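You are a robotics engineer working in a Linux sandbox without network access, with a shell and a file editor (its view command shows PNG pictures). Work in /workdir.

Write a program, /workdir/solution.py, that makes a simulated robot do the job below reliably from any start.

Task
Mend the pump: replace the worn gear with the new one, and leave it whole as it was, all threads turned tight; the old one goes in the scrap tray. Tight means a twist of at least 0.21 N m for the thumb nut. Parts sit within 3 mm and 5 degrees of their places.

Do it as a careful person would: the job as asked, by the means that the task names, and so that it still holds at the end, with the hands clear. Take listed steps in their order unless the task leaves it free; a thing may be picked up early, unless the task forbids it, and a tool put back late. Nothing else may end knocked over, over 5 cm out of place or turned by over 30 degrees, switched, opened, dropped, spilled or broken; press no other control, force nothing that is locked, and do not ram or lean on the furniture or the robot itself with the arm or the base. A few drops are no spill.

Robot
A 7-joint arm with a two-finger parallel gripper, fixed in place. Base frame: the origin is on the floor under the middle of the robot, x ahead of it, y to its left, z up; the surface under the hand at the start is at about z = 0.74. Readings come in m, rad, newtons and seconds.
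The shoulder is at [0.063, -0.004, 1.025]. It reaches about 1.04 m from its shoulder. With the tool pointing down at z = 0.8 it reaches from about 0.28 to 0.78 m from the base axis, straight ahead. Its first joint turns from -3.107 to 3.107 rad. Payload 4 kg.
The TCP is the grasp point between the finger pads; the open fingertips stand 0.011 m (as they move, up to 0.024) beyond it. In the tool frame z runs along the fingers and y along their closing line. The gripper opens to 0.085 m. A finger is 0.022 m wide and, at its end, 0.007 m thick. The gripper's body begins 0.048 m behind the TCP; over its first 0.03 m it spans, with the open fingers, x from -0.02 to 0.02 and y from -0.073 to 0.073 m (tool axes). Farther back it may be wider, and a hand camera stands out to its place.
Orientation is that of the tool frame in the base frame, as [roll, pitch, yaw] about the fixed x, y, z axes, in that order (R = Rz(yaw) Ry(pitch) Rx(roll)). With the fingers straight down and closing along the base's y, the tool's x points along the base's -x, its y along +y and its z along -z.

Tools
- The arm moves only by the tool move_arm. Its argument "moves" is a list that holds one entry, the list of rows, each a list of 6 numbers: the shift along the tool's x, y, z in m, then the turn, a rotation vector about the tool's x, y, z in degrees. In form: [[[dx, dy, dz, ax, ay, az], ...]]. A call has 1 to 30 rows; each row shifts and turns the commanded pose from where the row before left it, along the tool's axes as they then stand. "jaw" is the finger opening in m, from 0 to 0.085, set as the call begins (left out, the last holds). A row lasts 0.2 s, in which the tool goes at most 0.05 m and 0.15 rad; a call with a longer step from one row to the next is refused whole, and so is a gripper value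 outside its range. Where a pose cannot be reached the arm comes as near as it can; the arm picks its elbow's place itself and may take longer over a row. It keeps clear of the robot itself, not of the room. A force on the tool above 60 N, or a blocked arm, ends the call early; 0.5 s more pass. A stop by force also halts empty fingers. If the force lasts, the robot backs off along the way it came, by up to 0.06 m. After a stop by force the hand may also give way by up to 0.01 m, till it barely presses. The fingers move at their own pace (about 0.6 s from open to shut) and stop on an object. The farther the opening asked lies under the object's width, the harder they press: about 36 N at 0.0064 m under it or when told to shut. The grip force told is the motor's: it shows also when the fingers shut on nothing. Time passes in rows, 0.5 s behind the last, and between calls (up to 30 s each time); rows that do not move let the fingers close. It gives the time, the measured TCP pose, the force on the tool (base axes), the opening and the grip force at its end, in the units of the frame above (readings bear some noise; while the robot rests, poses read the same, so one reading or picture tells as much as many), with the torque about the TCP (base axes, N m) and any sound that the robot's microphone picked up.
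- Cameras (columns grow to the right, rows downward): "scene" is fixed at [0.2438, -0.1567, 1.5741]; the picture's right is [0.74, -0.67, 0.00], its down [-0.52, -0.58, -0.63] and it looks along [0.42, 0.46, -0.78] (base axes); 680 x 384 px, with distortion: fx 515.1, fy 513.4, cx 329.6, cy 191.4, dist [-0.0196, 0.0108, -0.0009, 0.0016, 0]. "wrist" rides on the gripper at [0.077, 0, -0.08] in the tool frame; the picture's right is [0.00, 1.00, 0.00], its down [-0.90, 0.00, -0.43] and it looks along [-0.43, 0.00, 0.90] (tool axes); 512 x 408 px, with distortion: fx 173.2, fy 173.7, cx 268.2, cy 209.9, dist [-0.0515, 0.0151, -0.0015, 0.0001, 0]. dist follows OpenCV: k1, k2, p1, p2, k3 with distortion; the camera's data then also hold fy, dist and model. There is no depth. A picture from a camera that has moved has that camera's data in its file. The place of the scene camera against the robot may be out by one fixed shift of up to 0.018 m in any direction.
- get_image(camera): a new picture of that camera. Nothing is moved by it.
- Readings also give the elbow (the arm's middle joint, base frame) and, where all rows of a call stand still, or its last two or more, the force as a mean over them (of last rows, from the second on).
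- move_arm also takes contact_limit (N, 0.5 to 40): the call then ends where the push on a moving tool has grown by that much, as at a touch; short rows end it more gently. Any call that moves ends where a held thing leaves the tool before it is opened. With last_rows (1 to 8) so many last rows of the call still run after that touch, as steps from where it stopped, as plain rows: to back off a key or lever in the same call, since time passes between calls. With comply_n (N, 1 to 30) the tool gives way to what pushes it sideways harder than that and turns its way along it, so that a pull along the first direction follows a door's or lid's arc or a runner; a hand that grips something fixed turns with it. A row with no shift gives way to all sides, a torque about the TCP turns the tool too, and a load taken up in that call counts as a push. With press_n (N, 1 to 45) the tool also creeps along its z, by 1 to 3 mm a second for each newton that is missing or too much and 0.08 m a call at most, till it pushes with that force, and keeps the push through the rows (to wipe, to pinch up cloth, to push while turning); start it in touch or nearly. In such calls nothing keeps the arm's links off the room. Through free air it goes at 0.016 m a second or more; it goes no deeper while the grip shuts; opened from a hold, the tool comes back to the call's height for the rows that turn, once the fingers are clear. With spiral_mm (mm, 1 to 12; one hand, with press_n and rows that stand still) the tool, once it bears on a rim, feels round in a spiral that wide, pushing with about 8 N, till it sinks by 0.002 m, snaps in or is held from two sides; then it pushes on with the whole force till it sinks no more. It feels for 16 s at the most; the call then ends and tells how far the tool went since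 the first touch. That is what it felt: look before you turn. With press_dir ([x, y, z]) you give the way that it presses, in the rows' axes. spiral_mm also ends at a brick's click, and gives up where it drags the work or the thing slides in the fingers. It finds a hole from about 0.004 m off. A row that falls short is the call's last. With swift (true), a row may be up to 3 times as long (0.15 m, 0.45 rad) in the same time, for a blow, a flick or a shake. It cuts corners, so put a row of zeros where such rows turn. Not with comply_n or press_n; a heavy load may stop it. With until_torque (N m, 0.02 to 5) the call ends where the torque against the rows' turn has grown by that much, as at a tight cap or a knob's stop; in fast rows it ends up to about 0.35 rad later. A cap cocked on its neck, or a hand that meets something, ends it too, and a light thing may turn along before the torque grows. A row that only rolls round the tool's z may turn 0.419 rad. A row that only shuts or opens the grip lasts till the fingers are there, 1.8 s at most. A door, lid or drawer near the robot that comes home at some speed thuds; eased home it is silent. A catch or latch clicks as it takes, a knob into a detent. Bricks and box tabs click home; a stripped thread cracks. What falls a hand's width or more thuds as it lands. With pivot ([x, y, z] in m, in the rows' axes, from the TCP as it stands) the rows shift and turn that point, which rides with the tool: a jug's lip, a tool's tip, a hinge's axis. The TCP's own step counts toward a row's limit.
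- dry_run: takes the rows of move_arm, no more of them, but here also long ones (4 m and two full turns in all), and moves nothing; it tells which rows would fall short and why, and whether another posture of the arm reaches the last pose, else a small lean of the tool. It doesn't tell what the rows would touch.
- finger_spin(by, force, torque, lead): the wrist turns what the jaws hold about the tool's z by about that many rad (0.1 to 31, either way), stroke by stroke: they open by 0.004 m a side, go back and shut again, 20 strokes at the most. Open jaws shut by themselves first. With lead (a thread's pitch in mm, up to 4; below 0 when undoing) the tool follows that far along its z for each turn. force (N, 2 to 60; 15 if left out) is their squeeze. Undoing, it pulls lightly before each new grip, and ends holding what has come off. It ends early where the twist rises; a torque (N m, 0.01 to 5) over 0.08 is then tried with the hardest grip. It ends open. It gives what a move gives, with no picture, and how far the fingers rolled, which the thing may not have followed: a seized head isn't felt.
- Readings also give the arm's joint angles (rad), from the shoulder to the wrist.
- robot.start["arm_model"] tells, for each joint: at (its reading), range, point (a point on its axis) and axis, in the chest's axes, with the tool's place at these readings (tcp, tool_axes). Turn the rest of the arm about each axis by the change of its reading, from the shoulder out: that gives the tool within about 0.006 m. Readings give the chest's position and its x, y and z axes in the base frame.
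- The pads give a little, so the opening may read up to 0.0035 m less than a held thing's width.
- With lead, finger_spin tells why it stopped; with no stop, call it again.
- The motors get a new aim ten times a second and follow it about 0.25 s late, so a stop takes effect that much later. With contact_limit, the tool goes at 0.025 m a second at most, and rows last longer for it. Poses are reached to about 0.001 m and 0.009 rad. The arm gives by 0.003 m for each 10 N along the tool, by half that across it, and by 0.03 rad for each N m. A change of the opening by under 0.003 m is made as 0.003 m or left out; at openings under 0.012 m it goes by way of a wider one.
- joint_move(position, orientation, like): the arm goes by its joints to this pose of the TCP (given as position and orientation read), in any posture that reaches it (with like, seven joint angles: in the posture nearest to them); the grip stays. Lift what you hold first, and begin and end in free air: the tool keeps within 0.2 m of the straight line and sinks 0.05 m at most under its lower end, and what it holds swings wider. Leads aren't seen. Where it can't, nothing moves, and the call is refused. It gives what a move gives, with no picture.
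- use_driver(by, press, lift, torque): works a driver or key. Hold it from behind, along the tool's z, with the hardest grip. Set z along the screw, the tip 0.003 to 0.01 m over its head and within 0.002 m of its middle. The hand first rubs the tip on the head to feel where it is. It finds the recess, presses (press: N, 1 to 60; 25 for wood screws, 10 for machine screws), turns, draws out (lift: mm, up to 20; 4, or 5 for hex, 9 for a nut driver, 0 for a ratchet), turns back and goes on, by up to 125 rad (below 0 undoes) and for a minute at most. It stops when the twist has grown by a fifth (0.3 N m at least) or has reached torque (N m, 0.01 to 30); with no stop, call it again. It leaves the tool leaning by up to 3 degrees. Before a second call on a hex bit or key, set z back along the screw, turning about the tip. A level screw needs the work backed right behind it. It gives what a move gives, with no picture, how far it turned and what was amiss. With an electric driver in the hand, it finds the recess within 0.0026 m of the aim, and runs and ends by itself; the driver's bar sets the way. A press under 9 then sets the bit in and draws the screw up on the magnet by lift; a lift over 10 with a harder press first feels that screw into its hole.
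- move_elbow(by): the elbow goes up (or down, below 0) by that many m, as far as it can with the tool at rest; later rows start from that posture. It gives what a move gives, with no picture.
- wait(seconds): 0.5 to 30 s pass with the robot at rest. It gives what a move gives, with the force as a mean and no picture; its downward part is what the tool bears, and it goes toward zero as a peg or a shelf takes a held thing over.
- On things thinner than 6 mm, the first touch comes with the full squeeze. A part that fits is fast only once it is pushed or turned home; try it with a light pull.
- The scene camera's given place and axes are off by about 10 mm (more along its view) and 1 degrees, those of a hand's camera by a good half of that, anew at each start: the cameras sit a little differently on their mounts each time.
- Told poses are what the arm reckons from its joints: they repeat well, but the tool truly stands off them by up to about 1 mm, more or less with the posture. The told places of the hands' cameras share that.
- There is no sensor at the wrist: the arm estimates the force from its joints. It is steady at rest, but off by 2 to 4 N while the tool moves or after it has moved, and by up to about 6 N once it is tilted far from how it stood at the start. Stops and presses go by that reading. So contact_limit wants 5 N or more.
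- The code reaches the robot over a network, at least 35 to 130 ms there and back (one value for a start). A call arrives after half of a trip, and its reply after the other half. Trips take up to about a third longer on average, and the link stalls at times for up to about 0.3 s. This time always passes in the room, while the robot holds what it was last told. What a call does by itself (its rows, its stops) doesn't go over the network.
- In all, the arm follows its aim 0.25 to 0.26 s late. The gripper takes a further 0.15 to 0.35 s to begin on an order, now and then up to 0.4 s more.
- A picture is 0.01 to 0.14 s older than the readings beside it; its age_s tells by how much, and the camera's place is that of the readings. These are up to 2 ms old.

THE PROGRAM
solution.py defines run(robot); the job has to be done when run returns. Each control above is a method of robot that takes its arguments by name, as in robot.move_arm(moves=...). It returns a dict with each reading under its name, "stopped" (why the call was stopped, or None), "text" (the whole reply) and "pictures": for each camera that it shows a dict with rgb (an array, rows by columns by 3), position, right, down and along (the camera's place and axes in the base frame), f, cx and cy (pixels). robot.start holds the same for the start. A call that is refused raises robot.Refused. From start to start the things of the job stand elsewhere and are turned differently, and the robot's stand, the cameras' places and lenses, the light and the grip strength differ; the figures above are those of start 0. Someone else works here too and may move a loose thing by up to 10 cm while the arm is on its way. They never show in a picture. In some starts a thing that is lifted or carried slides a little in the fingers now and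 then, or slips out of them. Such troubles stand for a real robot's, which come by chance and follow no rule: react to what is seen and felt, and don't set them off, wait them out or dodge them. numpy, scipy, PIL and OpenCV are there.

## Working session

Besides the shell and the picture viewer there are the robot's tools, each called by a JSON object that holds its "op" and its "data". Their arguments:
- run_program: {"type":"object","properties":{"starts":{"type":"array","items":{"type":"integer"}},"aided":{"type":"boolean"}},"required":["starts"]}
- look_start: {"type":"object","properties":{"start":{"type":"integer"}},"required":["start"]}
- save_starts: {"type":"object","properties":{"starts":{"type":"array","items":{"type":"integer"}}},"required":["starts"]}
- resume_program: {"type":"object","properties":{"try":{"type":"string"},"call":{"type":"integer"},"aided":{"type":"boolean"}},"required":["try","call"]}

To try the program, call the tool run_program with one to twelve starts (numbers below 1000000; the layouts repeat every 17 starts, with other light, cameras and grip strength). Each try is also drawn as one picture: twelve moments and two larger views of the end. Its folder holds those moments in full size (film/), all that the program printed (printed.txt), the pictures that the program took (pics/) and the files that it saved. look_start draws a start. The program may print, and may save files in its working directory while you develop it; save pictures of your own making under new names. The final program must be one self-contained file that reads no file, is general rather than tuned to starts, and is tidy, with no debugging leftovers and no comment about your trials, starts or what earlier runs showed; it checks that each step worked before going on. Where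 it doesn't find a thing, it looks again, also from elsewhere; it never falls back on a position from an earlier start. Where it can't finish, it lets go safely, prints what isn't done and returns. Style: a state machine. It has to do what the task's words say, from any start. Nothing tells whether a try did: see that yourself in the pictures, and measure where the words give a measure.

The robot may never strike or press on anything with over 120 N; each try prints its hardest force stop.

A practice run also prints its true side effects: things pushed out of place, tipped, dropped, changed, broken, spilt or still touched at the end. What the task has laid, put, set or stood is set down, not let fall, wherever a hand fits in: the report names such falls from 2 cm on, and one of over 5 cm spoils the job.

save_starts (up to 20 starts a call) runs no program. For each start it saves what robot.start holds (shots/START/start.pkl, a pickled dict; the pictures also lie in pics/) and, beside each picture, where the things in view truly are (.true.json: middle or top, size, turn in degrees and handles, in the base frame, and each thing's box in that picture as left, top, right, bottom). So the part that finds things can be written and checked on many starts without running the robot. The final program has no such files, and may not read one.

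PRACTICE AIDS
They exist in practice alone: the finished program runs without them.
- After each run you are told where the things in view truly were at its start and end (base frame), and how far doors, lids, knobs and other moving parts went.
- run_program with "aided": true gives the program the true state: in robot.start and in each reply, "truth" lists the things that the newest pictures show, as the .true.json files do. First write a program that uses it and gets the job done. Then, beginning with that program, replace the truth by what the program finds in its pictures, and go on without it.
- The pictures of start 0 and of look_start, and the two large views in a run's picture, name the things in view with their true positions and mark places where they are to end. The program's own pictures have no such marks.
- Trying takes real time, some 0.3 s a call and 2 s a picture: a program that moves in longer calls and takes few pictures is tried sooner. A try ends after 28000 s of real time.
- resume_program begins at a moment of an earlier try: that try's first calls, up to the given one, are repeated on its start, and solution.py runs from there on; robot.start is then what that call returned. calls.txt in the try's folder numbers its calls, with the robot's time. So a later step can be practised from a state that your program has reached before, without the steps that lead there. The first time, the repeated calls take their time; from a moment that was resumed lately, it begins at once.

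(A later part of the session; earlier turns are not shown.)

```bash
cd /workdir/dev; cat g_arm.py g_bench.py
```

```text
from g_parts import *
# ---------------------------------------------------------------- the arm
# A pose is [x, y, z, heading, lean about x, lean about y]; the heading is the way the tool's x (the camera side) points.


class Setback(Exception):
    """A step did not work out."""


def tool_of(pose):
    tool = frame(pose[:3], pose[3] + np.pi, np.pi)
    tool[:3, :3] = Rotation.from_rotvec([pose[4], pose[5], 0]).as_matrix() @ tool[:3, :3]
    return tool


def pose_of(tool):
    side = np.cross(tool[:3, 2], UP)
    size = np.linalg.norm(side)
    lean = side / max(size, 1e-9) * np.arctan2(size, -tool[2, 2])
    x = Rotation.from_rotvec(-lean).apply(tool[:3, 0])
    return np.r_[tool[:3, 3], np.arctan2(x[1], x[0]), lean[:2]]


def shifted(pose, shift=0.0, roll=0.0):
    return pose + np.r_[shift * np.ones(3), roll, 0, 0]


def backed(pose, distance):
    return shifted(pose, -distance * tool_of(pose)[:3, 2])


def fingertip(opening):
    """How far the fingertips stand beyond the TCP."""
    return np.sqrt(0.0567 ** 2 - (opening / 2 - 0.0055) ** 2) - 0.032


def hand_spheres(opening):
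    """The hand as rows of x, y, z and radius in the tool's frame."""
    tip, pad = fingertip(opening), opening / 2
    finger = [[x, pad + 0.0035, tip - back, 0.0038] for x in (-0.008, 0, 0.008) for back in (0.003, 0.01, 0.018)]
    finger += [[0, pad + 0.008, tip - 0.034, 0.013], [0, pad + 0.014, tip - 0.055, 0.018],
               [0, 0.043 + 0.24 * pad, -0.062, 0.021], [0.065, 0.03, -0.157, 0.026]]
    body = [[0, 0, -0.085, 0.04], [0.084, 0, -0.094, 0.026], [-0.048, 0, -0.112, 0.027]]
    body += [[0, 0, -z, 0.052] for z in (0.125, 0.17, 0.215, 0.26, 0.31)]
    return np.array([*finger, *np.multiply(finger, [1, -1, 1, 1]), *body])


class Arm:
    """Moves to poses in the base frame and keeps track of the commanded one."""

    def __init__(self, robot):
        self.robot, self.reading = robot, robot.start
        model = robot.start["arm_model"]
        joints = np.array(model["point"])
        self.shoulder = np.array(robot.start["chest position"]) + [*joints[0, :2], joints[1, 2]]
        self.upper, self.fore, self.hand = np.linalg.norm(np.diff([*joints[1:6:2], model["tcp"]], axis=0), axis=1)
        self.span = self.upper + self.fore - 0.013
        self.aim = self.measured()
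        self.load = None  # the part in the fingers

    def posture(self, pose):
        """With the elbow up: the wrist's distance from the shoulder, its bend and its roll."""
        x, _, z = tool_of(pose)[:3, :3].T
        out = pose[:3] - self.hand * z - self.shoulder
        reach = np.linalg.norm(out)
        over = UP - out * out[2] / reach ** 2
        angle = np.arccos(np.clip((self.fore ** 2 + reach ** 2 - self.upper ** 2) / (2 * self.fore * reach), -1, 1))
        forearm = np.cos(angle) * out / reach - np.sin(angle) * over / np.linalg.norm(over)
        return reach, np.arccos(forearm @ z), np.arctan2(np.cross(x, forearm) @ z, forearm @ x)

    def unwound(self, pose):
        """The same pose with the heading at which the wrist's roll is within its range."""
        pose = np.array(pose, float)
        roll = self.posture(pose)[2]
        pose[3] = wrap(pose[3] - roll) + roll
        return pose

    def rolled(self, position, roll):
        """Pose that points straight down with the wrist at that roll."""
        out = position - self.shoulder
        return np.r_[position, np.arctan2(out[1], out[0]) + roll, 0, 0]

    def reaches(self, pose):
        reach, bend, roll = self.posture(pose)
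        return 0.3 < reach <= self.span and 0.45 < bend < 1.92 and abs(roll) < 2.7

    def within_reach(self, pose):
        """The pose, leaning back as far as it takes to reach it."""
        pose = np.array(pose, float)
        back = np.cross(UP, self.shoulder - pose[:3])[:2]
        for _ in range(60):
            if self.posture(pose)[0] > self.span:
                pose[4:] += 0.01 * back / np.linalg.norm(back)
        return pose

    def measured(self):
        tool = frame(self.reading["position"])
        tool[:3, :3] = Rotation.from_euler("xyz", self.reading["orientation"]).as_matrix()
        pose = self.unwound(pose_of(tool))
        pose[3] += 2 * np.pi * round((self.reading["joint angles"][6] - self.posture(pose)[2]) / (2 * np.pi))
        return pose

    @property
    def height(self):
        return self.reading["position"][2]

    def holds(self, grip):
        return -0.004 < self.reading["grip_width"] - grip.width < 0.003

    def call(self, control, **arguments):
        """Run one of the robot's own routines; it leaves the commanded pose at the measured one."""
        self.reading = control(**arguments)
        self.aim = self.measured()
        return self.reading["stopped"] or ""

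    def move(self, *poses, step=0.045, bound=False, **options):
        """Go through the poses; bound says that the hand holds on to something fixed. Tells what stopped it."""
        path = [self.aim]
        for pose in poses:
            change = pose - path[-1]
            turn = (abs(change[3]) + np.linalg.norm(change[4:])) / 0.14
            if not change[[0, 1, 4, 5]].any() and abs(change[2]) < 0.003:
                turn = abs(change[3]) / 0.41
            count = int(np.ceil(max(np.linalg.norm(change[:3]) / step, turn, 1)))
            path += list(np.linspace(path[-1], pose, count + 1)[1:])
        rows = [np.linalg.inv(tool_of(a)) @ tool_of(b) for a, b in zip(path, path[1:])]
        rows = [np.r_[row[:3, 3], Rotation.from_matrix(row[:3, :3]).as_rotvec(degrees=True)].round(7).tolist()
                for row in rows]
        for first in range(0, len(rows), 30):
            self.reading = self.robot.move_arm(moves=[rows[first:first + 30]], **options)
            self.aim = path[min(first + 30, len(rows))]
            miss = self.measured() - self.aim
            astray = np.linalg.norm(miss[:3]) > 0.008 or np.linalg.norm(miss[3:]) > 0.06
            if astray or self.reading["stopped"] or "press_n" in options:
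                self.aim = self.aim + miss
                break
            if not bound:
                self.aim = self.aim + 0.6 * miss
        if self.load and self.reading["grip_width"] < self.load.grip.width - 0.006:
            lost, self.load = self.load, None
            lost.place = tool_of(self.aim) @ lost.hold
            raise Setback(f"the {lost.kind.name} slipped out of the fingers")
        return self.reading["stopped"] or ("fell short" if astray else "")

    def jaw(self, opening):
        self.move(self.aim, bound=True, jaw=opening)

    def feel_to(self, pose, force=7):
        """Go gently to the pose or to a touch on the way; tells how far from the pose it ends."""
        self.move(pose, step=0.005, bound=True, contact_limit=force)
        return np.linalg.norm(self.reading["position"] - pose[:3])

    def elbow_up(self):
        """Leave a posture with the shoulder turned over, in which the first joint soon runs out."""
        if self.reading["joint angles"][1] < 0:
            pose = self.rolled(self.aim[:3] + 0.02 * UP, 1.5)
            self.call(self.robot.joint_move, position=pose[:3].tolist(),
                      orientation=Rotation.from_matrix(tool_of(pose)[:3, :3]).as_euler("xyz").tolist(),
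                      like=[float(pose[3] - 1.5), 0.3, 0, 1.45, 0, 1.4, 1.5])
from g_arm import *
# ---------------------------------------------------------------- the bench: what is where, and how to get at it

BITE = 0.007  # how far from their tips the fingers cross a part's axis
APPROACH = 0.045
LEAFLET_SLOPE = 2.7


class Bench:
    """Map of the table, and the choice of grasps, free places and ways that keep clear of what is on it."""

    def __init__(self, arm):
        self.arm = arm
        self.table = 0.74
        self.pump = None  # on the table, x along it and y away from the robot
        self.parts = []
        self.fixed = np.zeros((0, 3))
        self.spots = self.room = None

    def on_pump(self, along, height, across=0.0):
        return self.pump @ frame((along, across, height))

    def place_pump(self, place):
        yaw = yaw_of(place)
        yaw += np.pi * (place[:3, 1] @ (place[:3, 3] - self.arm.shoulder) < 0)
        self.pump = frame([*place[:2, 3], self.table], yaw)

    def solids(self, without=None):
        return np.concatenate([apply(self.pump, PUMP), *(apply(part.place, part.kind.solid) for part in self.parts
                                                         if part not in (without, self.arm.load))])

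    def chart(self, views):
        """Whatever covers the mat is an obstacle: low, or behind the pump the leaflet that leans back."""
        cell = 0.004
        along, across = np.meshgrid(np.arange(-0.5, 0.5, cell), np.arange(-0.42, 0.36, cell), indexing="ij")
        grid = apply(self.pump, np.dstack([along, across, 0 * along]))
        layers = from_above(views, "thing", grid)
        mat = (layers < 0.4).any(0)
        unknown = ~mat & (cKDTree(self.solids()[:, :2]).query(grid[..., :2], distance_upper_bound=0.02)[0] > 0.008)
        tall = ndimage.binary_opening(ndimage.binary_closing(unknown & (across > 0.05)), np.ones((12, 12)))
        tall = ndimage.binary_dilation(tall)
        low = ndimage.binary_opening(unknown & np.isfinite(layers).any(0))
        rise = np.minimum(tall.cumsum(1) * cell * LEAFLET_SLOPE, 0.27)
        self.fixed = np.concatenate([grid[tall] + rise[tall, None] * UP, grid[low] + 0.02 * UP, grid[low] + 0.01 * UP])
        front = across < -0.09
        self.spots, self.room = grid[front], ndimage.distance_transform_edt(np.pad(mat, 1))[1:-1, 1:-1][front] * cell

    def obstacles(self, without=None):
        return cKDTree(np.concatenate([self.fixed, self.solids(without)]))

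    def gaps(self, pose, spheres, obstacles):
        """Distance of each sphere of the hand from the table and from the nearest obstacle."""
        centres = apply(tool_of(pose), spheres[:, :3])
        return np.minimum(obstacles.query(centres, distance_upper_bound=0.1)[0], centres[:, 2] - self.table) - spheres[:, 3]

    def trouble(self, pose, opening, obstacles):
        """Cost of a pose: none if it is roomy and near in heading, infinite if it is out of reach or hits something."""
        if not self.arm.reaches(pose):
            return np.inf
        spheres = hand_spheres(opening)
        gaps = self.gaps(pose, spheres, obstacles)
        if gaps.min() < 0.001 or self.gaps(backed(pose, APPROACH / 2), spheres, obstacles).min() < 0.001:
            return np.inf
        cramped = np.maximum(0.008 + spheres[:, 3] / 2 - gaps, 0).sum()
        return 30 * cramped + np.linalg.norm(pose[4:]) + 0.08 * abs(pose[3] - self.arm.aim[3])

    def best_grasp(self, part, place):
        """Cost, pose and grip of the best grasp; one along the part's axis is best, as it can be fitted from there."""
        kind, axis = part.kind, place[:3, 2]
        obstacles = self.obstacles(part)
        if kind is COVER:
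            ways = itertools.product(turns(2), [0])
        else:
            place = frame(place[:3, 3], np.arctan2(axis[1], axis[0]), np.arccos(min(axis[2], 1)))
            ways = itertools.product(turns(24), np.radians(np.arange(-90, 91, 10)))
        best = np.inf, None, None
        for (turn, slant), grip in itertools.product(ways, kind.grips):
            cost = 3 * (slant != 0) + 3 * (abs(slant) > 0.9) + 7 * kind.grips.index(grip)
            crossing = grip.tips + 0.011 * abs(np.sin(slant)) + BITE * np.cos(slant)
            tool = place @ frame(crossing * UP, turn, np.pi + slant) @ frame((BITE - fingertip(grip.width)) * UP)
            if cost < best[0] and tool[2, 2] < -0.55:
                pose = self.arm.unwound(pose_of(tool))
                best = min(best, (cost + self.trouble(pose, grip.opening, obstacles), pose, grip), key=lambda b: b[0])
        return best

    def releases(self, part, spot, floor, tilt):
        """Cost, pose and placement for each way to set the held part down at a spot with that tilt."""
        obstacles = self.obstacles()
        closing = np.linalg.inv(part.hold)[:3, 1]
        spin = np.pi / 2 - np.arctan2(closing[1], closing[0])
        for yaw, flip in itertools.product(turns(24), turns(2)):
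            place = part.kind.resting(np.r_[spot[:2], yaw, tilt, spin + flip], floor)
            pose = self.arm.unwound(pose_of(place @ np.linalg.inv(part.hold)))
            cost = self.trouble(pose, part.grip.opening, obstacles)
            if cost < np.inf:
                yield cost, pose, place

    def free_spot(self, near, radius):
        """The place nearest to a point, in front of the pump and in easy reach, with the mat bare around it."""
        room = np.minimum(self.room, cKDTree(self.solids()[:, :2]).query(self.spots[:, :2])[0])
        reach = np.linalg.norm(self.spots[:, :2] - self.arm.shoulder[:2], axis=1)
        cost = np.linalg.norm(self.spots - near, axis=1) + 10 * np.maximum(radius - room, 0)
        return self.spots[(cost + 10 * np.maximum(abs(reach - 0.5) - 0.11, 0)).argmin()]

    def route(self, goal, opening):
        """Poses that lead to the goal as low and as straight as the obstacles allow."""
        arm, obstacles, spheres = self.arm, self.obstacles(), hand_spheres(opening)
        if arm.load:
            spheres = np.r_[spheres, np.pad(apply(arm.load.hold, arm.load.kind.solid[::5]), [(0, 0), (0, 1)])]
        best = -np.inf, None
        for retreat, rise in itertools.product((0, 0.08, 0.16), (0.115, 0.135, 0.16, 0.2, 0.25)):
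            first, last = (shifted(pose, max(self.table + rise - pose[2], 0) * UP) for pose in (arm.aim, goal))
            way = [first, *(shifted(pose, -retreat * self.pump[:3, 1]) for pose in (first, last) if retreat), last]
            way = [arm.within_reach(pose) for pose in way]
            gap = min(self.gaps(pose, spheres, obstacles).min()
                      for a, b in zip(way, way[1:]) for pose in np.linspace(a, b, 25))
            if gap > best[0] + 0.002:
                best = gap, [*way, goal]
            if gap > 0.015:
                break
        return best[1]
```

```bash
cd /workdir/dev; cat g_skills.py
```

```text
from g_bench import *
# ---------------------------------------------------------------- skills

SURE = 0.52  # likeness from which a part counts as seen
OPEN = 0.085


class Worker:
    """Looking, picking, setting down and fitting."""

    def __init__(self, robot):
        self.robot = robot
        self.arm = Arm(robot)
        self.bench = Bench(self.arm)
        self.mount = np.zeros(6)  # how the hand camera sits off its told place: shift and turn

    def look(self):
        return View(self.robot.get_image(camera="wrist")["pictures"]["wrist"], self.mount)

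    def travel(self, goal, opening=None):
        """Go through free air; a held part stays in the fingers, else they take the given opening."""
        arm = self.arm
        options = {} if arm.load else {"jaw": opening or OPEN}
        stop = arm.move(*self.bench.route(goal, arm.load.grip.width if arm.load else options["jaw"]), **options)
        if stop:
            raise Setback(f"the arm didn't get there ({stop})")

    def steady(self, pose):
        """Take up what is left of the way to a nearby pose."""
        for _ in range(2):
            miss = self.arm.measured() - pose
            if np.linalg.norm(miss[:3]) > 0.0006 or np.linalg.norm(miss[3:]) > 0.007:
                self.arm.move(pose)

    def look_down(self, point, heading, rise=0.15, aside=0.035):
        """View of a point from about straight above."""
        arm, obstacles = self.arm, self.bench.obstacles()
        poses = [arm.unwound(arm.within_reach(np.r_[apply(frame(point, h), [-0.05, side, 0])[:2], self.bench.table + rise, h, 0, 0]))
                 for h in heading + turns(12) for side in (-aside, aside)]
        self.travel(min(poses, key=lambda pose: self.bench.trouble(pose, OPEN, obstacles) + abs(wrap(pose[3] - heading)) / 4))
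        return self.look()

    def touch(self, point):
        """Height of the surface at a point, felt with the shut fingers."""
        arm = self.arm
        pose = np.r_[point + fingertip(0) * UP, arm.aim[3], 0, 0]
        self.travel(shifted(pose, 0.025 * UP), 0.001)
        arm.feel_to(shifted(pose, -0.012 * UP), 6)
        height = arm.height - fingertip(0)
        arm.move(shifted(pose, 0.03 * UP))
        return height

    def identify(self, part, views, centre, radius):
        """Take the best match for a part in the views that isn't some other thing; tells whether there was one."""
        others = cKDTree(np.concatenate([self.bench.fixed, self.bench.solids(part)])[:, :2])

        def vacant(point):
            return others.query(point[:2])[0] > 0.006

        for score, place in search(views, part.kind, centre, radius, self.bench.table, vacant):
            if score > SURE and vacant(part.kind.middle(place)):
                if part.kind is COVER and place[:3, 0] @ part.place[:3, 0] < 0:
                    place = place @ frame(yaw=np.pi)
                part.place = place
                return True
        return False

    def locate(self, part, heading):
        """Find a part near its last known place, else anywhere in reach; gives the view that shows it."""
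        bench = self.bench
        view = self.look_down(part.middle, heading)
        if self.identify(part, [view], part.middle, 0.13):
            return view
        stations = [bench.on_pump(u, 0, v)[:3, 3] for u in (-0.25, 0, 0.25) for v in (-0.22, 0)]
        for station in sorted(stations, key=lambda point: np.linalg.norm(point - part.middle)):
            if self.identify(part, [self.look_down(station, yaw_of(bench.pump) + np.pi / 2, 0.24)], station, 0.28):
                view = self.look_down(part.middle, heading)
                if self.identify(part, [view], part.middle, 0.13):
                    return view
        raise Setback(f"the {part.kind.name} isn't to be seen")

    def approach(self, part):
        """Bring the open fingers before the best grasp on a part, and give its pose and grip."""
        _, pose, grip = self.bench.best_grasp(part, part.place)
        if pose is None:
            raise Setback(f"the hand doesn't fit in at the {part.kind.name}")
        hover = backed(pose, APPROACH)
        if np.abs(hover - self.arm.aim).max() > 0.02:
            self.travel(hover, grip.opening)
        self.steady(hover)
        return pose, grip

    def take(self, part, pose, grip, lift):
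        """From the approach: close on a part and lift it."""
        arm = self.arm
        if arm.feel_to(pose, 8) > 0.003:
            raise Setback(f"the fingers met something on the way to the {part.kind.name}")
        arm.jaw(0)
        if not arm.holds(grip):
            raise Setback(f"the fingers missed the {part.kind.name}")
        self.grasped(part, grip)
        if arm.feel_to(shifted(arm.aim, lift * UP), 15) > 0.005:
            raise Setback(f"the {part.kind.name} is stuck")

    def grasped(self, part, grip):
        """Note how a part sits in the hand; the pads centre it and turn it square to them."""
        hold = np.linalg.inv(tool_of(self.arm.measured())) @ part.place
        along = hold[:3, 0 if part.kind is COVER else 2]
        centre = apply(hold, (grip.tips + BITE) * UP)
        square = frame(centre * [1, 0, 1])
        square[:3, :3] = Rotation.from_rotvec(np.cross(along, along * [1, 0, 1])).as_matrix()
        part.hold, part.grip, self.arm.load = square @ frame(-centre) @ hold, grip, part

    def pick(self, part):
        """Take a part from the table, wherever it lies by now."""
        for _ in range(4):
            pose = self.bench.best_grasp(part, part.place)[1]
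            view = self.locate(part, self.arm.aim[3] if pose is None else pose[3])
            self.approach(part)
            near = self.look()
            if self.identify(part, [view, near], part.middle, 0.02) and likeness([near], part.kind.body, part.place) > 0.4:
                return self.take(part, *self.approach(part), 0.03)
        raise Setback(f"the {part.kind.name} isn't where it was seen")

    def check_hold(self):
        """See whether the held part has slid or turned between the pads."""
        part, view = self.arm.load, self.look()
        tool, pivot = tool_of(self.arm.measured()), frame((fingertip(part.grip.width) - BITE) * UP)

        def slid(x):
            return pivot @ frame((x[0], 0, x[1]), 0, x[2]) @ np.linalg.inv(pivot) @ part.hold @ frame(yaw=x[3])

        spread = [0.001, 0.001, 0.01, 1e-5 if part.kind is COVER else 0.1]
        hold = slid(fit([view], [part.kind.body], lambda x: tool @ slid(x), np.zeros(4), spread, (8, 5, 3, 2, 2)))
        before, after = (likeness([view], part.kind.body, tool @ h) for h in (part.hold, hold))
        if after > max(before + 0.1, SURE):
            part.hold = hold

    def release(self, place):
        """Open, note where the part now is, and back away from it."""
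        arm = self.arm
        part, arm.load = arm.load, None
        part.place = place
        arm.jaw(part.grip.opening)
        arm.move(backed(arm.aim, APPROACH))

    def lower(self, pose, place):
        """From above a pose: set the held part down till it bears, and let go."""
        short = self.arm.feel_to(shifted(pose, -0.006 * UP))
        if short > 0.018:
            raise Setback(f"the {self.arm.load.kind.name} met something on the way down")
        self.release(place)

    def park(self, near):
        """Set the held part on a free place: upright, or failing that so that the next grasp can stand it up."""
        bench, part = self.bench, self.arm.load
        spot = bench.free_spot(near, 0.1 if part.kind is COVER else 0.06)
        ways = list(bench.releases(part, spot, bench.table, 0))
        if part.kind is COVER:
            ways = [way for way in ways if way[2][:3, 0] @ part.place[:3, 0] > 0.7] or ways
        if not ways:
            ways = [(cost + bench.best_grasp(part, place)[0], pose, place)
                    for cost, pose, place in list(bench.releases(part, spot, bench.table, np.pi / 2))[::2]]
        if not ways:
            raise Setback(f"there is no way to set the {part.kind.name} down")
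        _, pose, place = min(ways, key=lambda way: way[0])
        self.travel(shifted(pose, 0.025 * UP))
        self.lower(pose, place)

    def fit_pose(self, place):
        return self.arm.unwound(pose_of(place @ np.linalg.inv(self.arm.load.hold)))

    def present(self, place):
        """Hold the part over its place on the pump, clear of the studs; gives the pose in which it is home."""
        over = (self.bench.table + STUD_TOP + 0.012 - place[2, 3]) * UP
        self.travel(shifted(self.fit_pose(place), over))
        if self.arm.load.kind is not NUT:
            self.check_hold()
        pose = self.fit_pose(place)
        self.steady(shifted(pose, over))
        return pose

    def push_home(self, pose, force):
        """Feel round for the hole and press on; tells how far the tool then stands over the pose."""
        self.arm.move(self.arm.aim, self.arm.aim, self.arm.aim, bound=True, press_n=force, spiral_mm=4)
        return self.arm.height - pose[2]
```

```bash
cd /workdir/dev; cat g_job.py; cat harness.py m_gear.py rep.py t9.py build.py
```

```text
from g_skills import *
# ---------------------------------------------------------------- the job

STROKE = 5.0  # of the wrist, in rad
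TWIST = 0.4  # N m, well over what counts as tight


class State(Enum):
    FIND_PUMP = auto()
    SURVEY = auto()
    UNSCREW_NUT = auto()
    PARK_NUT = auto()
    REMOVE_COVER = auto()
    PULL_WORN_GEAR = auto()
    SCRAP_WORN_GEAR = auto()
    READ_MESH = auto()
    FIT_NEW_GEAR = auto()
    FIT_COVER = auto()
    START_NUT = auto()
    TIGHTEN_NUT = auto()
    CHECK = auto()
    DONE = auto()


class Repair(Worker):
    """The state machine: each state has a method of its name that does one step, checks it and gives the next state."""

    def __init__(self, robot):
        super().__init__(robot)
        self.cover = self.tray = self.new = self.worn = None
        self.nuts, self.seats = [], {}
        self.turn = 0  # which nut is worked on
        self.mesh = 0.0

    @property
    def nut(self):
        return self.nuts[self.turn]

    def find_pump(self):
        arm, bench = self.arm, self.bench
        arm.elbow_up()
        for bearing in (0.9, -0.9, 0):
            scene = View(self.robot.get_image(camera="scene")["pictures"]["scene"])
            for score, place in search([scene], COVER, arm.shoulder, 0.85, bench.table + COVER_SEAT)[:2]:
                if score > 0.4:
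                    pose = arm.rolled(np.r_[place[:2, 3], bench.table + 0.24], 1.5)
                    arm.move(arm.within_reach(shifted(pose, -0.05 * direction(pose[3]))), jaw=OPEN)
                    found = search([self.look()], COVER, place[:3, 3], 0.15, bench.table + COVER_SEAT)
                    if found and found[0][0] > 0.25:
                        bench.place_pump(found[0][1])
                        return State.SURVEY
            arm.move(arm.rolled(arm.shoulder + 0.4 * direction(bearing) + 0.05 * UP, 0))
        raise Setback("the pump isn't to be seen")

    def survey(self):
        """Look at the pump from all sides, which also calibrates the hand camera, and map the table."""
        arm, bench = self.arm, self.bench
        ahead = yaw_of(bench.pump) + np.pi / 2
        around = [(*(-0.03 * direction(np.pi / 2 + roll)[:2]), 0.145, roll) for roll in (2.3, 0.8, -0.8, -2.3)]
        over = [(u, v, 0.21, 0) for u, v in ((-0.2, -0.04), (-0.12, -0.2), (0.12, -0.2), (0.2, -0.04), (0, -0.04))]
        views = []
        for u, v, rise, roll in around[:2] + over + around[2:]:
            pose = np.r_[bench.on_pump(u, rise, v)[:3, 3], ahead + roll, 0, 0]
            arm.move(arm.unwound(arm.within_reach(pose)), jaw=OPEN)
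            views.append(self.look())
        self.calibrate(views)
        bench.table = self.touch(bench.on_pump(0, NUT_SEAT)[:3, 3]) - NUT_SEAT
        self.calibrate(views)
        self.cover = Part(COVER, bench.on_pump(0, COVER_SEAT))
        self.nuts = [Part(NUT, bench.on_pump(side * STUD, NUT_SEAT)) for side in (-1, 1)]
        self.seats = {part: part.place for part in (self.cover, *self.nuts)}
        self.tray, self.new = Part(TRAY, bench.pump), Part(NEW_GEAR, bench.pump)
        bench.parts = [self.cover, *self.nuts]
        for part in (self.tray, self.new):
            if not self.identify(part, views, bench.pump[:3, 3], 0.42):
                raise Setback(f"the {part.kind.name} isn't to be seen")
            bench.parts.append(part)
        bench.chart(views)
        return State.UNSCREW_NUT

    def calibrate(self, views):
        """Fit the pump's place and the camera's mount together."""
        bench = self.bench
        bodies = [([COVER.corners + COVER_SEAT * UP], "blue"), (PLATE, "thing"),
                  ([NUT.corners + [side * STUD, 0, NUT_SEAT] for side in (-1, 1)], "dark")]

        def place_of(x):
            self.mount[:] = x[3:]
            return frame([*x[:2], bench.table], x[2])

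        start = np.r_[bench.pump[:2, 3], yaw_of(bench.pump), self.mount]
        spread = [0.02, 0.02, 0.1, *[0.01] * 6]
        bench.pump = place_of(fit(views, bodies, place_of, start, spread, (24, 18, 12, 8, 5, 3, 2, 2)))
        if likeness(views, bodies[0], bench.pump) < 0.4:
            self.mount[:] = 0
            raise Setback("the pictures of the pump don't agree")

    def nut_pose(self, rise, roll):
        """Pose for the nut at hand when it is so far up its stud."""
        grip = NUT.grips[0]
        return self.arm.rolled(self.seats[self.nut][:3, 3] + (rise + grip.tips + fingertip(grip.width)) * UP, roll)

    def grip_nut(self):
        self.arm.jaw(0)
        if not self.arm.holds(NUT.grips[0]):
            raise Setback("the fingers missed the thumb nut")

    def reach_nut(self, pose):
        self.travel(shifted(pose, 0.03 * UP), NUT.grips[0].opening)
        self.steady(shifted(pose, 0.03 * UP))
        if self.arm.feel_to(pose, 8) > 0.003:
            raise Setback("the fingers met something on the way to the thumb nut")

    def stroke(self, angle, **options):
        """Turn the gripped nut along its thread; above 0 undoes."""
        pose = shifted(self.arm.aim, angle * PITCH / (2 * np.pi) * UP, angle)
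        return self.arm.move(pose, bound=True, **options)

    def regrip(self, pose):
        """Open, roll back to a pose and grip the nut anew."""
        self.arm.jaw(NUT.grips[0].opening)
        self.arm.move(shifted(self.arm.aim, roll=pose[3] - self.arm.aim[3]))
        self.steady(pose)
        self.grip_nut()

    def comes_off(self):
        """Whether the gripped nut follows a light pull."""
        before = self.arm.height
        self.arm.move(shifted(self.arm.aim, 0.005 * UP), bound=True)
        return self.arm.height - before > 0.0035

    def unscrew_nut(self):
        arm, nut = self.arm, self.nut
        self.reach_nut(self.nut_pose(nut.unscrewed * PITCH / (2 * np.pi), -STROKE / 2))
        self.grip_nut()
        for _ in range(14):
            stop = self.stroke(STROKE)
            if stop:
                raise Setback(f"the thumb nut doesn't turn ({stop})")
            nut.unscrewed += STROKE
            if self.comes_off():
                break
            self.regrip(self.nut_pose(nut.unscrewed * PITCH / (2 * np.pi), -STROKE / 2))
        else:
            raise Setback("the thumb nut doesn't come off")
        grip = NUT.grips[0]
        nut.hold, nut.grip, arm.load = frame((grip.tips + fingertip(grip.width)) * UP, 0, np.pi), grip, nut
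        if arm.feel_to(shifted(arm.aim, 0.015 * UP), 10) > 0.005:
            arm.load = None
            raise Setback("the thumb nut still hangs on its thread")
        return State.PARK_NUT

    def park_nut(self):
        if not self.arm.load:
            self.pick(self.nut)
        self.park(self.bench.on_pump((-0.13, 0.13)[self.turn], 0, -0.12)[:3, 3])
        self.turn = 1 - self.turn
        return State.UNSCREW_NUT if self.turn else State.REMOVE_COVER

    def remove_cover(self):
        self.take(self.cover, *self.approach(self.cover), 0.045)
        self.park(self.bench.on_pump(0, 0, -0.14)[:3, 3])
        return State.PULL_WORN_GEAR

    def teeth(self, view, along, colour):
        """What a view shows of a colour on the ring of teeth in one of the bores, and the angles along that ring."""
        angles = turns(120)
        ring = [[apply(self.bench.pump, [along, 0, GEAR_FACE] + radius * direction(a)) for a in angles]
                for radius in (0.0145, 0.0155, 0.0165)]
        return sample(view.maps[colour], view.project(np.array(ring))).mean(0), angles

    def pull_worn_gear(self):
        bench = self.bench
        view = self.look_down(bench.pump[:3, 3], self.arm.aim[3], 0.13, 0)
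        rust = [self.teeth(view, side * BORE, "brown")[0].mean() for side in (-1, 1)]
        if not abs(rust[1] - rust[0]) > 0.08:
            raise Setback("it isn't clear which gear is worn")
        self.worn = Part(WORN_GEAR, bench.on_pump(np.sign(rust[1] - rust[0]) * BORE, GEAR_SEAT))
        self.seats[self.new] = self.worn.place
        bench.parts.append(self.worn)
        grip = GEAR_GRIPS[0]
        poses = [self.fit_pose_for(self.worn.place @ frame(yaw=a), grip) for a in turns(2)]
        pose = min(poses, key=lambda pose: abs(pose[3] - self.arm.aim[3]))
        self.travel(backed(pose, APPROACH), grip.opening)
        self.steady(backed(pose, APPROACH))
        self.take(self.worn, pose, grip, 0.055)
        return State.SCRAP_WORN_GEAR

    def fit_pose_for(self, place, grip):
        return self.arm.unwound(pose_of(place @ frame((grip.tips + fingertip(grip.width)) * UP, 0, np.pi)))

    def scrap_worn_gear(self):
        bench, tray = self.bench, self.tray
        if not self.arm.load:
            self.pick(self.worn)
        for _ in range(4):
            ways = [(cost + 3 * tilt + 5 * abs(along), pose, place) for tilt in (0, 0.15, 0.3, np.pi / 2)
                    for along in (0, -0.025, 0.025) for cost, pose, place in
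                    bench.releases(self.worn, apply(tray.place, [along, 0, 0]), bench.table + TRAY_FLOOR, tilt)]
            if not ways:
                raise Setback("the hand doesn't fit in at the scrap tray")
            _, pose, place = min(ways, key=lambda way: way[0])
            self.travel(shifted(pose, 0.04 * UP))
            expected = tray.place
            if not self.identify(tray, [self.look()], tray.middle, 0.13):
                self.locate(tray, pose[3])
            elif np.abs(apply(tray.place, TRAY.corners).max(0) - apply(expected, TRAY.corners).max(0)).max() < 0.006:
                self.lower(pose, place)
                return State.READ_MESH
        raise Setback("the scrap tray isn't where it was seen")

    def read_mesh(self):
        """Find how the new gear must be turned to mesh with the gear that stays."""
        bench = self.bench
        along = (np.linalg.inv(bench.pump) @ self.seats[self.new])[0, 3]
        view = self.look_down(bench.on_pump(-along, 0)[:3, 3], yaw_of(bench.pump) + np.pi / 2, 0.13, 0)
        light, angles = self.teeth(view, -along, "light")
        self.mesh = TOOTH / 2 - np.angle(light @ np.exp(10j * angles)) / 10
        return State.FIT_NEW_GEAR

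    def fetch(self, part):
        """Get a part into the hand along its axis, standing it up in the open first if it takes that."""
        for _ in range(4):
            self.pick(part)
            if part.grip is part.kind.grips[0] and part.hold[2, 2] < -0.997:
                return
            self.park(self.bench.on_pump(0, 0, -0.15)[:3, 3])
        raise Setback(f"the {part.kind.name} doesn't stand up")

    def fit_new_gear(self):
        arm, bench, seat = self.arm, self.bench, self.seats[self.new]
        self.fetch(self.new)

        def awkwardness(place):
            pose = self.fit_pose(place)
            return 9 * (not arm.reaches(pose)) + abs(np.sin(pose[3] - yaw_of(seat))) + 0.02 * abs(pose[3] - arm.aim[3])

        place = min((seat @ frame(yaw=self.mesh + a) for a in turns(10)), key=awkwardness)
        pose = self.present(place)
        for wiggle in (0, 0.3, -0.6, 0.3):
            if wiggle:
                arm.move(shifted(arm.aim, roll=wiggle), bound=True, press_n=4)
            if arm.feel_to(shifted(arm.aim, (pose[2] - 0.004 - arm.aim[2]) * UP)) < 0.007 or self.push_home(pose, 8) < 0.004:
                break
        else:
            raise Setback("the new gear doesn't go in")
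        self.release(place)
        if abs(self.touch(apply(seat, NEW_GEAR.height * UP)) - seat[2, 3] - NEW_GEAR.height) > 0.004:
            raise Setback("the new gear isn't seated")
        return State.FIT_COVER

    def fit_cover(self):
        seat = self.seats[self.cover]
        self.fetch(self.cover)
        pose = self.present(seat)
        self.arm.feel_to(shifted(pose, -0.004 * UP))
        if not any(self.arm.height - pose[2] < 0.003 or self.push_home(pose, 10) < 0.007 for _ in range(3)):
            raise Setback("the cover doesn't go on")
        self.release(seat)
        if abs(self.touch(apply(seat, COVER.height * UP)) - seat[2, 3] - COVER.height) > 0.0025:
            raise Setback("the cover isn't seated")
        return State.START_NUT

    def start_nut(self):
        arm, nut = self.arm, self.nut
        self.fetch(nut)
        seat = self.seats[nut]
        heading = self.nut_pose(0, STROKE / 2)[3]
        pose = self.present(seat @ frame(yaw=heading - self.fit_pose(seat)[3]))
        arm.feel_to(pose, 6)
        self.push_home(pose, 6)
        arm.load, nut.place = None, seat
        self.stroke(-STROKE, press_n=5)
        self.regrip(shifted(self.nut_pose(0.0065, STROKE / 2)))
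        self.stroke(-STROKE, press_n=5)
        if self.comes_off():
            arm.load = nut
            raise Setback("the thumb nut doesn't take the thread")
        nut.unscrewed -= 2 * STROKE
        return State.TIGHTEN_NUT

    def tighten_nut(self):
        arm, nut = self.arm, self.nut
        while nut.unscrewed > STROKE + 2:
            self.regrip(self.nut_pose(nut.unscrewed * PITCH / (2 * np.pi), STROKE / 2))
            angle = min(STROKE, nut.unscrewed - STROKE - 1)
            nut.unscrewed -= angle
            if self.stroke(-angle, until_torque=0.3):
                break
        self.regrip(self.nut_pose(0.001, 0.5))
        for _ in range(6):
            stop = arm.call(self.robot.finger_spin, by=12, lead=PITCH * 1000, torque=TWIST, force=30)
            if "torque asked for" in stop and abs(arm.reading["fingers rolled"]) < 0.5:
                break
        else:
            raise Setback("the thumb nut doesn't get tight")
        arm.move(shifted(arm.aim, 0.035 * UP), jaw=NUT.grips[0].opening)
        seat = self.seats[nut]
        if abs(self.touch(apply(seat, NUT.height * UP)) - seat[2, 3] - NUT.height) > 0.002:
            raise Setback("the thumb nut is tight but not down on the cover")
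        self.turn = 1 - self.turn
        return State.START_NUT if self.turn else State.CHECK

    def check(self):
        self.look_down(self.bench.on_pump(0, 0, -0.05)[:3, 3], self.arm.aim[3], 0.24)
        return State.DONE

    def let_go(self):
        """After a setback: get clear, and set down what the hand holds."""
        arm = self.arm
        if not arm.load:
            arm.jaw(min(arm.reading["grip_width"] + 0.016, OPEN))
        arm.feel_to(arm.within_reach(shifted(arm.aim, max(self.bench.table + 0.16 - arm.aim[2], 0) * UP)), 15)
        if arm.load:
            self.park(self.bench.on_pump(0, 0, -0.15)[:3, 3])

    def run(self):
        state, setbacks = State.FIND_PUMP, Counter()
        while state is not State.DONE:
            try:
                state = getattr(self, state.name.lower())()
            except (Setback, self.robot.Refused) as setback:
                print(f"{state.name}: {setback}")
                setbacks[state] += 1
                self.let_go()
                if setbacks[state] > 2:
                    print("Not done:", ", ".join(s.name for s in State if state.value <= s.value < State.DONE.value))
                    return
        print("The pump is mended.")


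def run(robot):
    Repair(robot).run()


# ================= development harness
import time, pickle, traceback
np.set_printoptions(suppress=True, precision=4, linewidth=200)
_LOG = open('log.txt', 'w')
def log(*a):
    print(*a, file=_LOG); _LOG.flush()
def _f(F):
    return f"{F[:3,3]} tilt {np.degrees(np.arccos(np.clip(F[2,2],-1,1))):.1f} yaw {np.degrees(yaw_of(F)):.1f}"
class Proxy:
    def __init__(s, r): s.r = r; s.start = r.start; s.Refused = r.Refused; s.n = 0; s.truth = None; s.t0 = time.time(); s.pics = []
    def __getattr__(s, name):
        def f(**k):
            r = getattr(s.r, name)(**k); s.n += 1
            if name == 'get_image':
                s.truth = r.get('truth'); s.pics.append((s.n, r['pictures'][k['camera']], s.truth))
                pickle.dump((s.pics[-1], JOB.mount.copy(), JOB.bench.table, JOB.bench.pump, JOB.arm.measured()), open(f'pic{s.n:03d}.pkl', 'wb'))
                log(f"  [{s.n}] image", *[f"\n        T {t['name']} {t['centre']} y{t['yaw']} t{t['tilt']}" for t in (s.truth or []) if 'centre' in t and t['name'] not in ('leaflet','pump gasket') and s.changed(t)])
            else:
                o = {a: b for a, b in k.items() if a not in ('moves','position','orientation','like')}
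                log(f"  [{s.n}] {name[:4]}{len(k['moves'][0]) if 'moves' in k else ''} {o or ''} t={r['clock']} p={np.array(r['position'])} o={r['orientation']} q7={r['joint angles'][6]:.2f} q3={r['joint angles'][2]:.1f} F={r['force']} Mz={r['torque'][2]} w={r['grip_width']} {(r['stopped'] or '')[:90]}",
                    *[l for l in r['text'].split('\n') if l.startswith(('the tool went','fingers rolled','out of reach','sound','heard')) or 'thud' in l or 'crack' in l or 'click' in l])
            return r
        return f
    seen = set()
    def changed(s, t):
        k = (t['name'], *t['centre'], t['yaw'], t['tilt']); new = k not in s.seen; s.seen.add(k); return new
def _wrap(cls, name, after=None):
    g = getattr(cls, name)
    def f(self, *a, **k):
        log(f"> {name}", *[x.kind.name for x in a if isinstance(x, Part)], f"(real {time.time()-JOB.robot.t0:.0f})")
        try: r = g(self, *a, **k)
        except Setback as e:
            if not getattr(e, 'told', 0): log('!! SETBACK', e); e.told = 1
            raise
        if after: log('<', name, after(self, r, *a))
        return r
    setattr(cls, name, f)
for _s in State:
    if hasattr(Repair, _s.name.lower()): _wrap(Repair, _s.name.lower())
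_wrap(Repair, 'calibrate', lambda s, r, *a: f"mount {s.mount*1000} table {s.bench.table:.4f} pump {_f(s.bench.pump)}")
_wrap(Worker, 'touch', lambda s, r, p: f"{r:.4f} expected {p[2]:.4f}")
_wrap(Worker, 'check_hold', lambda s, r: _f(s.arm.load.hold))
_wrap(Worker, 'grasped', lambda s, r, *a: _f(s.arm.load.hold))
_wrap(Worker, 'park'); _wrap(Worker, 'pick'); _wrap(Repair, 'let_go')
_search = search
def search(views, kind, *a, **k):
    r = _search(views, kind, *a, **k)
    log('  search', kind.name, len(views), ' | '.join(f"{s:.2f} {kind.middle(F)} t{np.degrees(np.arccos(min(1,F[2,2]))):.0f} y{np.degrees(yaw_of(F)):.1f}" for s, F in r[:3]))
    return r
_fit = fit
def fit(views, bodies, place_of, start, spread, reaches):
    x = _fit(views, bodies, place_of, start, spread, reaches)
    if len(start) == 4: log('  inhand', x * 1000, round(likeness(views, bodies[0], place_of(start)), 2), round(likeness(views, bodies[0], place_of(x)), 2))
    return x
def run(robot):
    global JOB
    JOB = Repair(Proxy(robot))
    try:
        MODE(JOB)
    except Exception:
        log(traceback.format_exc()); print(traceback.format_exc()[-600:])
    log('end real', time.time() - JOB.robot.t0)
def MODE(job): job.run()
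def MODE(job):
    job.find_pump(); job.survey()
    pickle.dump((job.bench.fixed, job.bench.solids(), job.bench.spots, job.bench.room), open('map.pkl','wb'))
    job.fetch(job.new)
    job.check_hold()
    job.park(job.bench.on_pump(0,0,-0.15)[:3,3])
    job.locate(job.new, job.arm.aim[3])
import pickle,glob,sys,time
from g_job import *
from data import sheet
np.set_printoptions(suppress=True,precision=4,linewidth=170)
def pic(run,n):
    (k,p,truth),mount,table,pump,pose=pickle.load(open(f'/workdir/runs/{run}/pic{n:03d}.pkl','rb'))
    return dict(p=p,truth=truth,mount=mount,table=table,pump=pump,pose=pose)
def nums(run): return sorted(int(f[-7:-4]) for f in glob.glob(f'/workdir/runs/{run}/pic*.pkl'))
def overlay(d,items,size=64,scale=3,centre=None,mount=None):
    v=View(d['p'],d['mount'] if mount is None else mount)
    c=np.round(v.project(items[0][0].middle(items[0][1]) if centre is None else np.array(centre))).astype(int)-size//2
    big=cv2.copyMakeBorder(d['p']['rgb'],300,300,300,300,0)
    im=cv2.resize(big[c[1]+300:c[1]+300+size,c[0]+300:c[0]+300+size],None,fx=scale,fy=scale,interpolation=cv2.INTER_CUBIC)
    for (kind,F),col in zip(items,[(255,0,0),(0,0,255),(255,255,0)]):
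        p,n=v.outline(kind.pieces,F)
        for q in v.project(apply(F,p)):
            u=np.round((q-c+0.5)*scale-0.5).astype(int)
            if 0<=u[0]<size*scale and 0<=u[1]<size*scale: im[u[1],u[0]]=col
    return im
class FakeRobot:
    def __init__(s,n): s.start=pickle.load(open(f'/workdir/shots/{n}/start.pkl','rb'))
from rep import *
ims=[]
for N in (3,4,13):
    run=f'018_start{N}'; D=[pic(run,n) for n in nums(run)[2:11]]
    job=Repair(FakeRobot(N)); b=job.bench; b.pump=D[0]['pump']
    views=[View(d['p'],job.mount) for d in D]
    job.calibrate(views)
    job.cover = Part(COVER, b.on_pump(0, COVER_SEAT)); job.nuts = [Part(NUT, b.on_pump(side * STUD, NUT_SEAT)) for side in (-1, 1)]
    job.tray, job.new = Part(TRAY, b.pump), Part(NEW_GEAR, b.pump); b.parts=[job.cover,*job.nuts]
    for part in (job.tray,job.new):
        t0=time.time(); print(job.identify(part,views,b.pump[:3,3],0.42),part.middle,time.time()-t0); b.parts.append(part)
    b.chart(views)
    im=np.full((500,500,3),255.)
    P=np.concatenate([b.fixed,b.solids()]); P=P[np.argsort(P[:,2])]
    ij=lambda P:(np.clip(((1.1-P[:,0])*500).astype(int),0,499),np.clip(((0.75-P[:,1])*500).astype(int),0,499))
    im[ij(b.spots[b.room>0.06])]=(0,200,0)
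    im[ij(P)]=cv2.applyColorMap(np.clip((P[:,2]-0.74)*900,0,255).astype(np.uint8),cv2.COLORMAP_JET)[:,0,::-1]
    ims.append(im)
    job.arm.aim=D[-1]['pose']
    t0=time.time(); c,pose,grip=b.best_grasp(job.new,job.new.place); print(c,pose,grip,time.time()-t0)
    t0=time.time(); print(np.array(b.route(backed(pose,APPROACH),0.03)),time.time()-t0)
    print(b.free_spot(b.on_pump(0,0,-0.15)[:3,3],0.1))
sheet(ims,3)
import sys,re
out=[]
for f in ('geometry','vision','parts','arm','bench','skills','job'):
    s=open(f'/workdir/dev/g_{f}.py').read()
    s=re.sub(r'^from g_\w+ import \*\n','',s)
    out.append(s.strip('\n'))
s='\n\n\n'.join(out)+'\n'
if 'final' not in sys.argv:
    s+=open('/workdir/dev/harness.py').read()
    for f in sys.argv[1:]: s+='\n'+open(f).read()
open('/workdir/solution.py','w').write(s)
compile(s,'solution.py','exec'); print(len(s.split('\n')),'lines')
```

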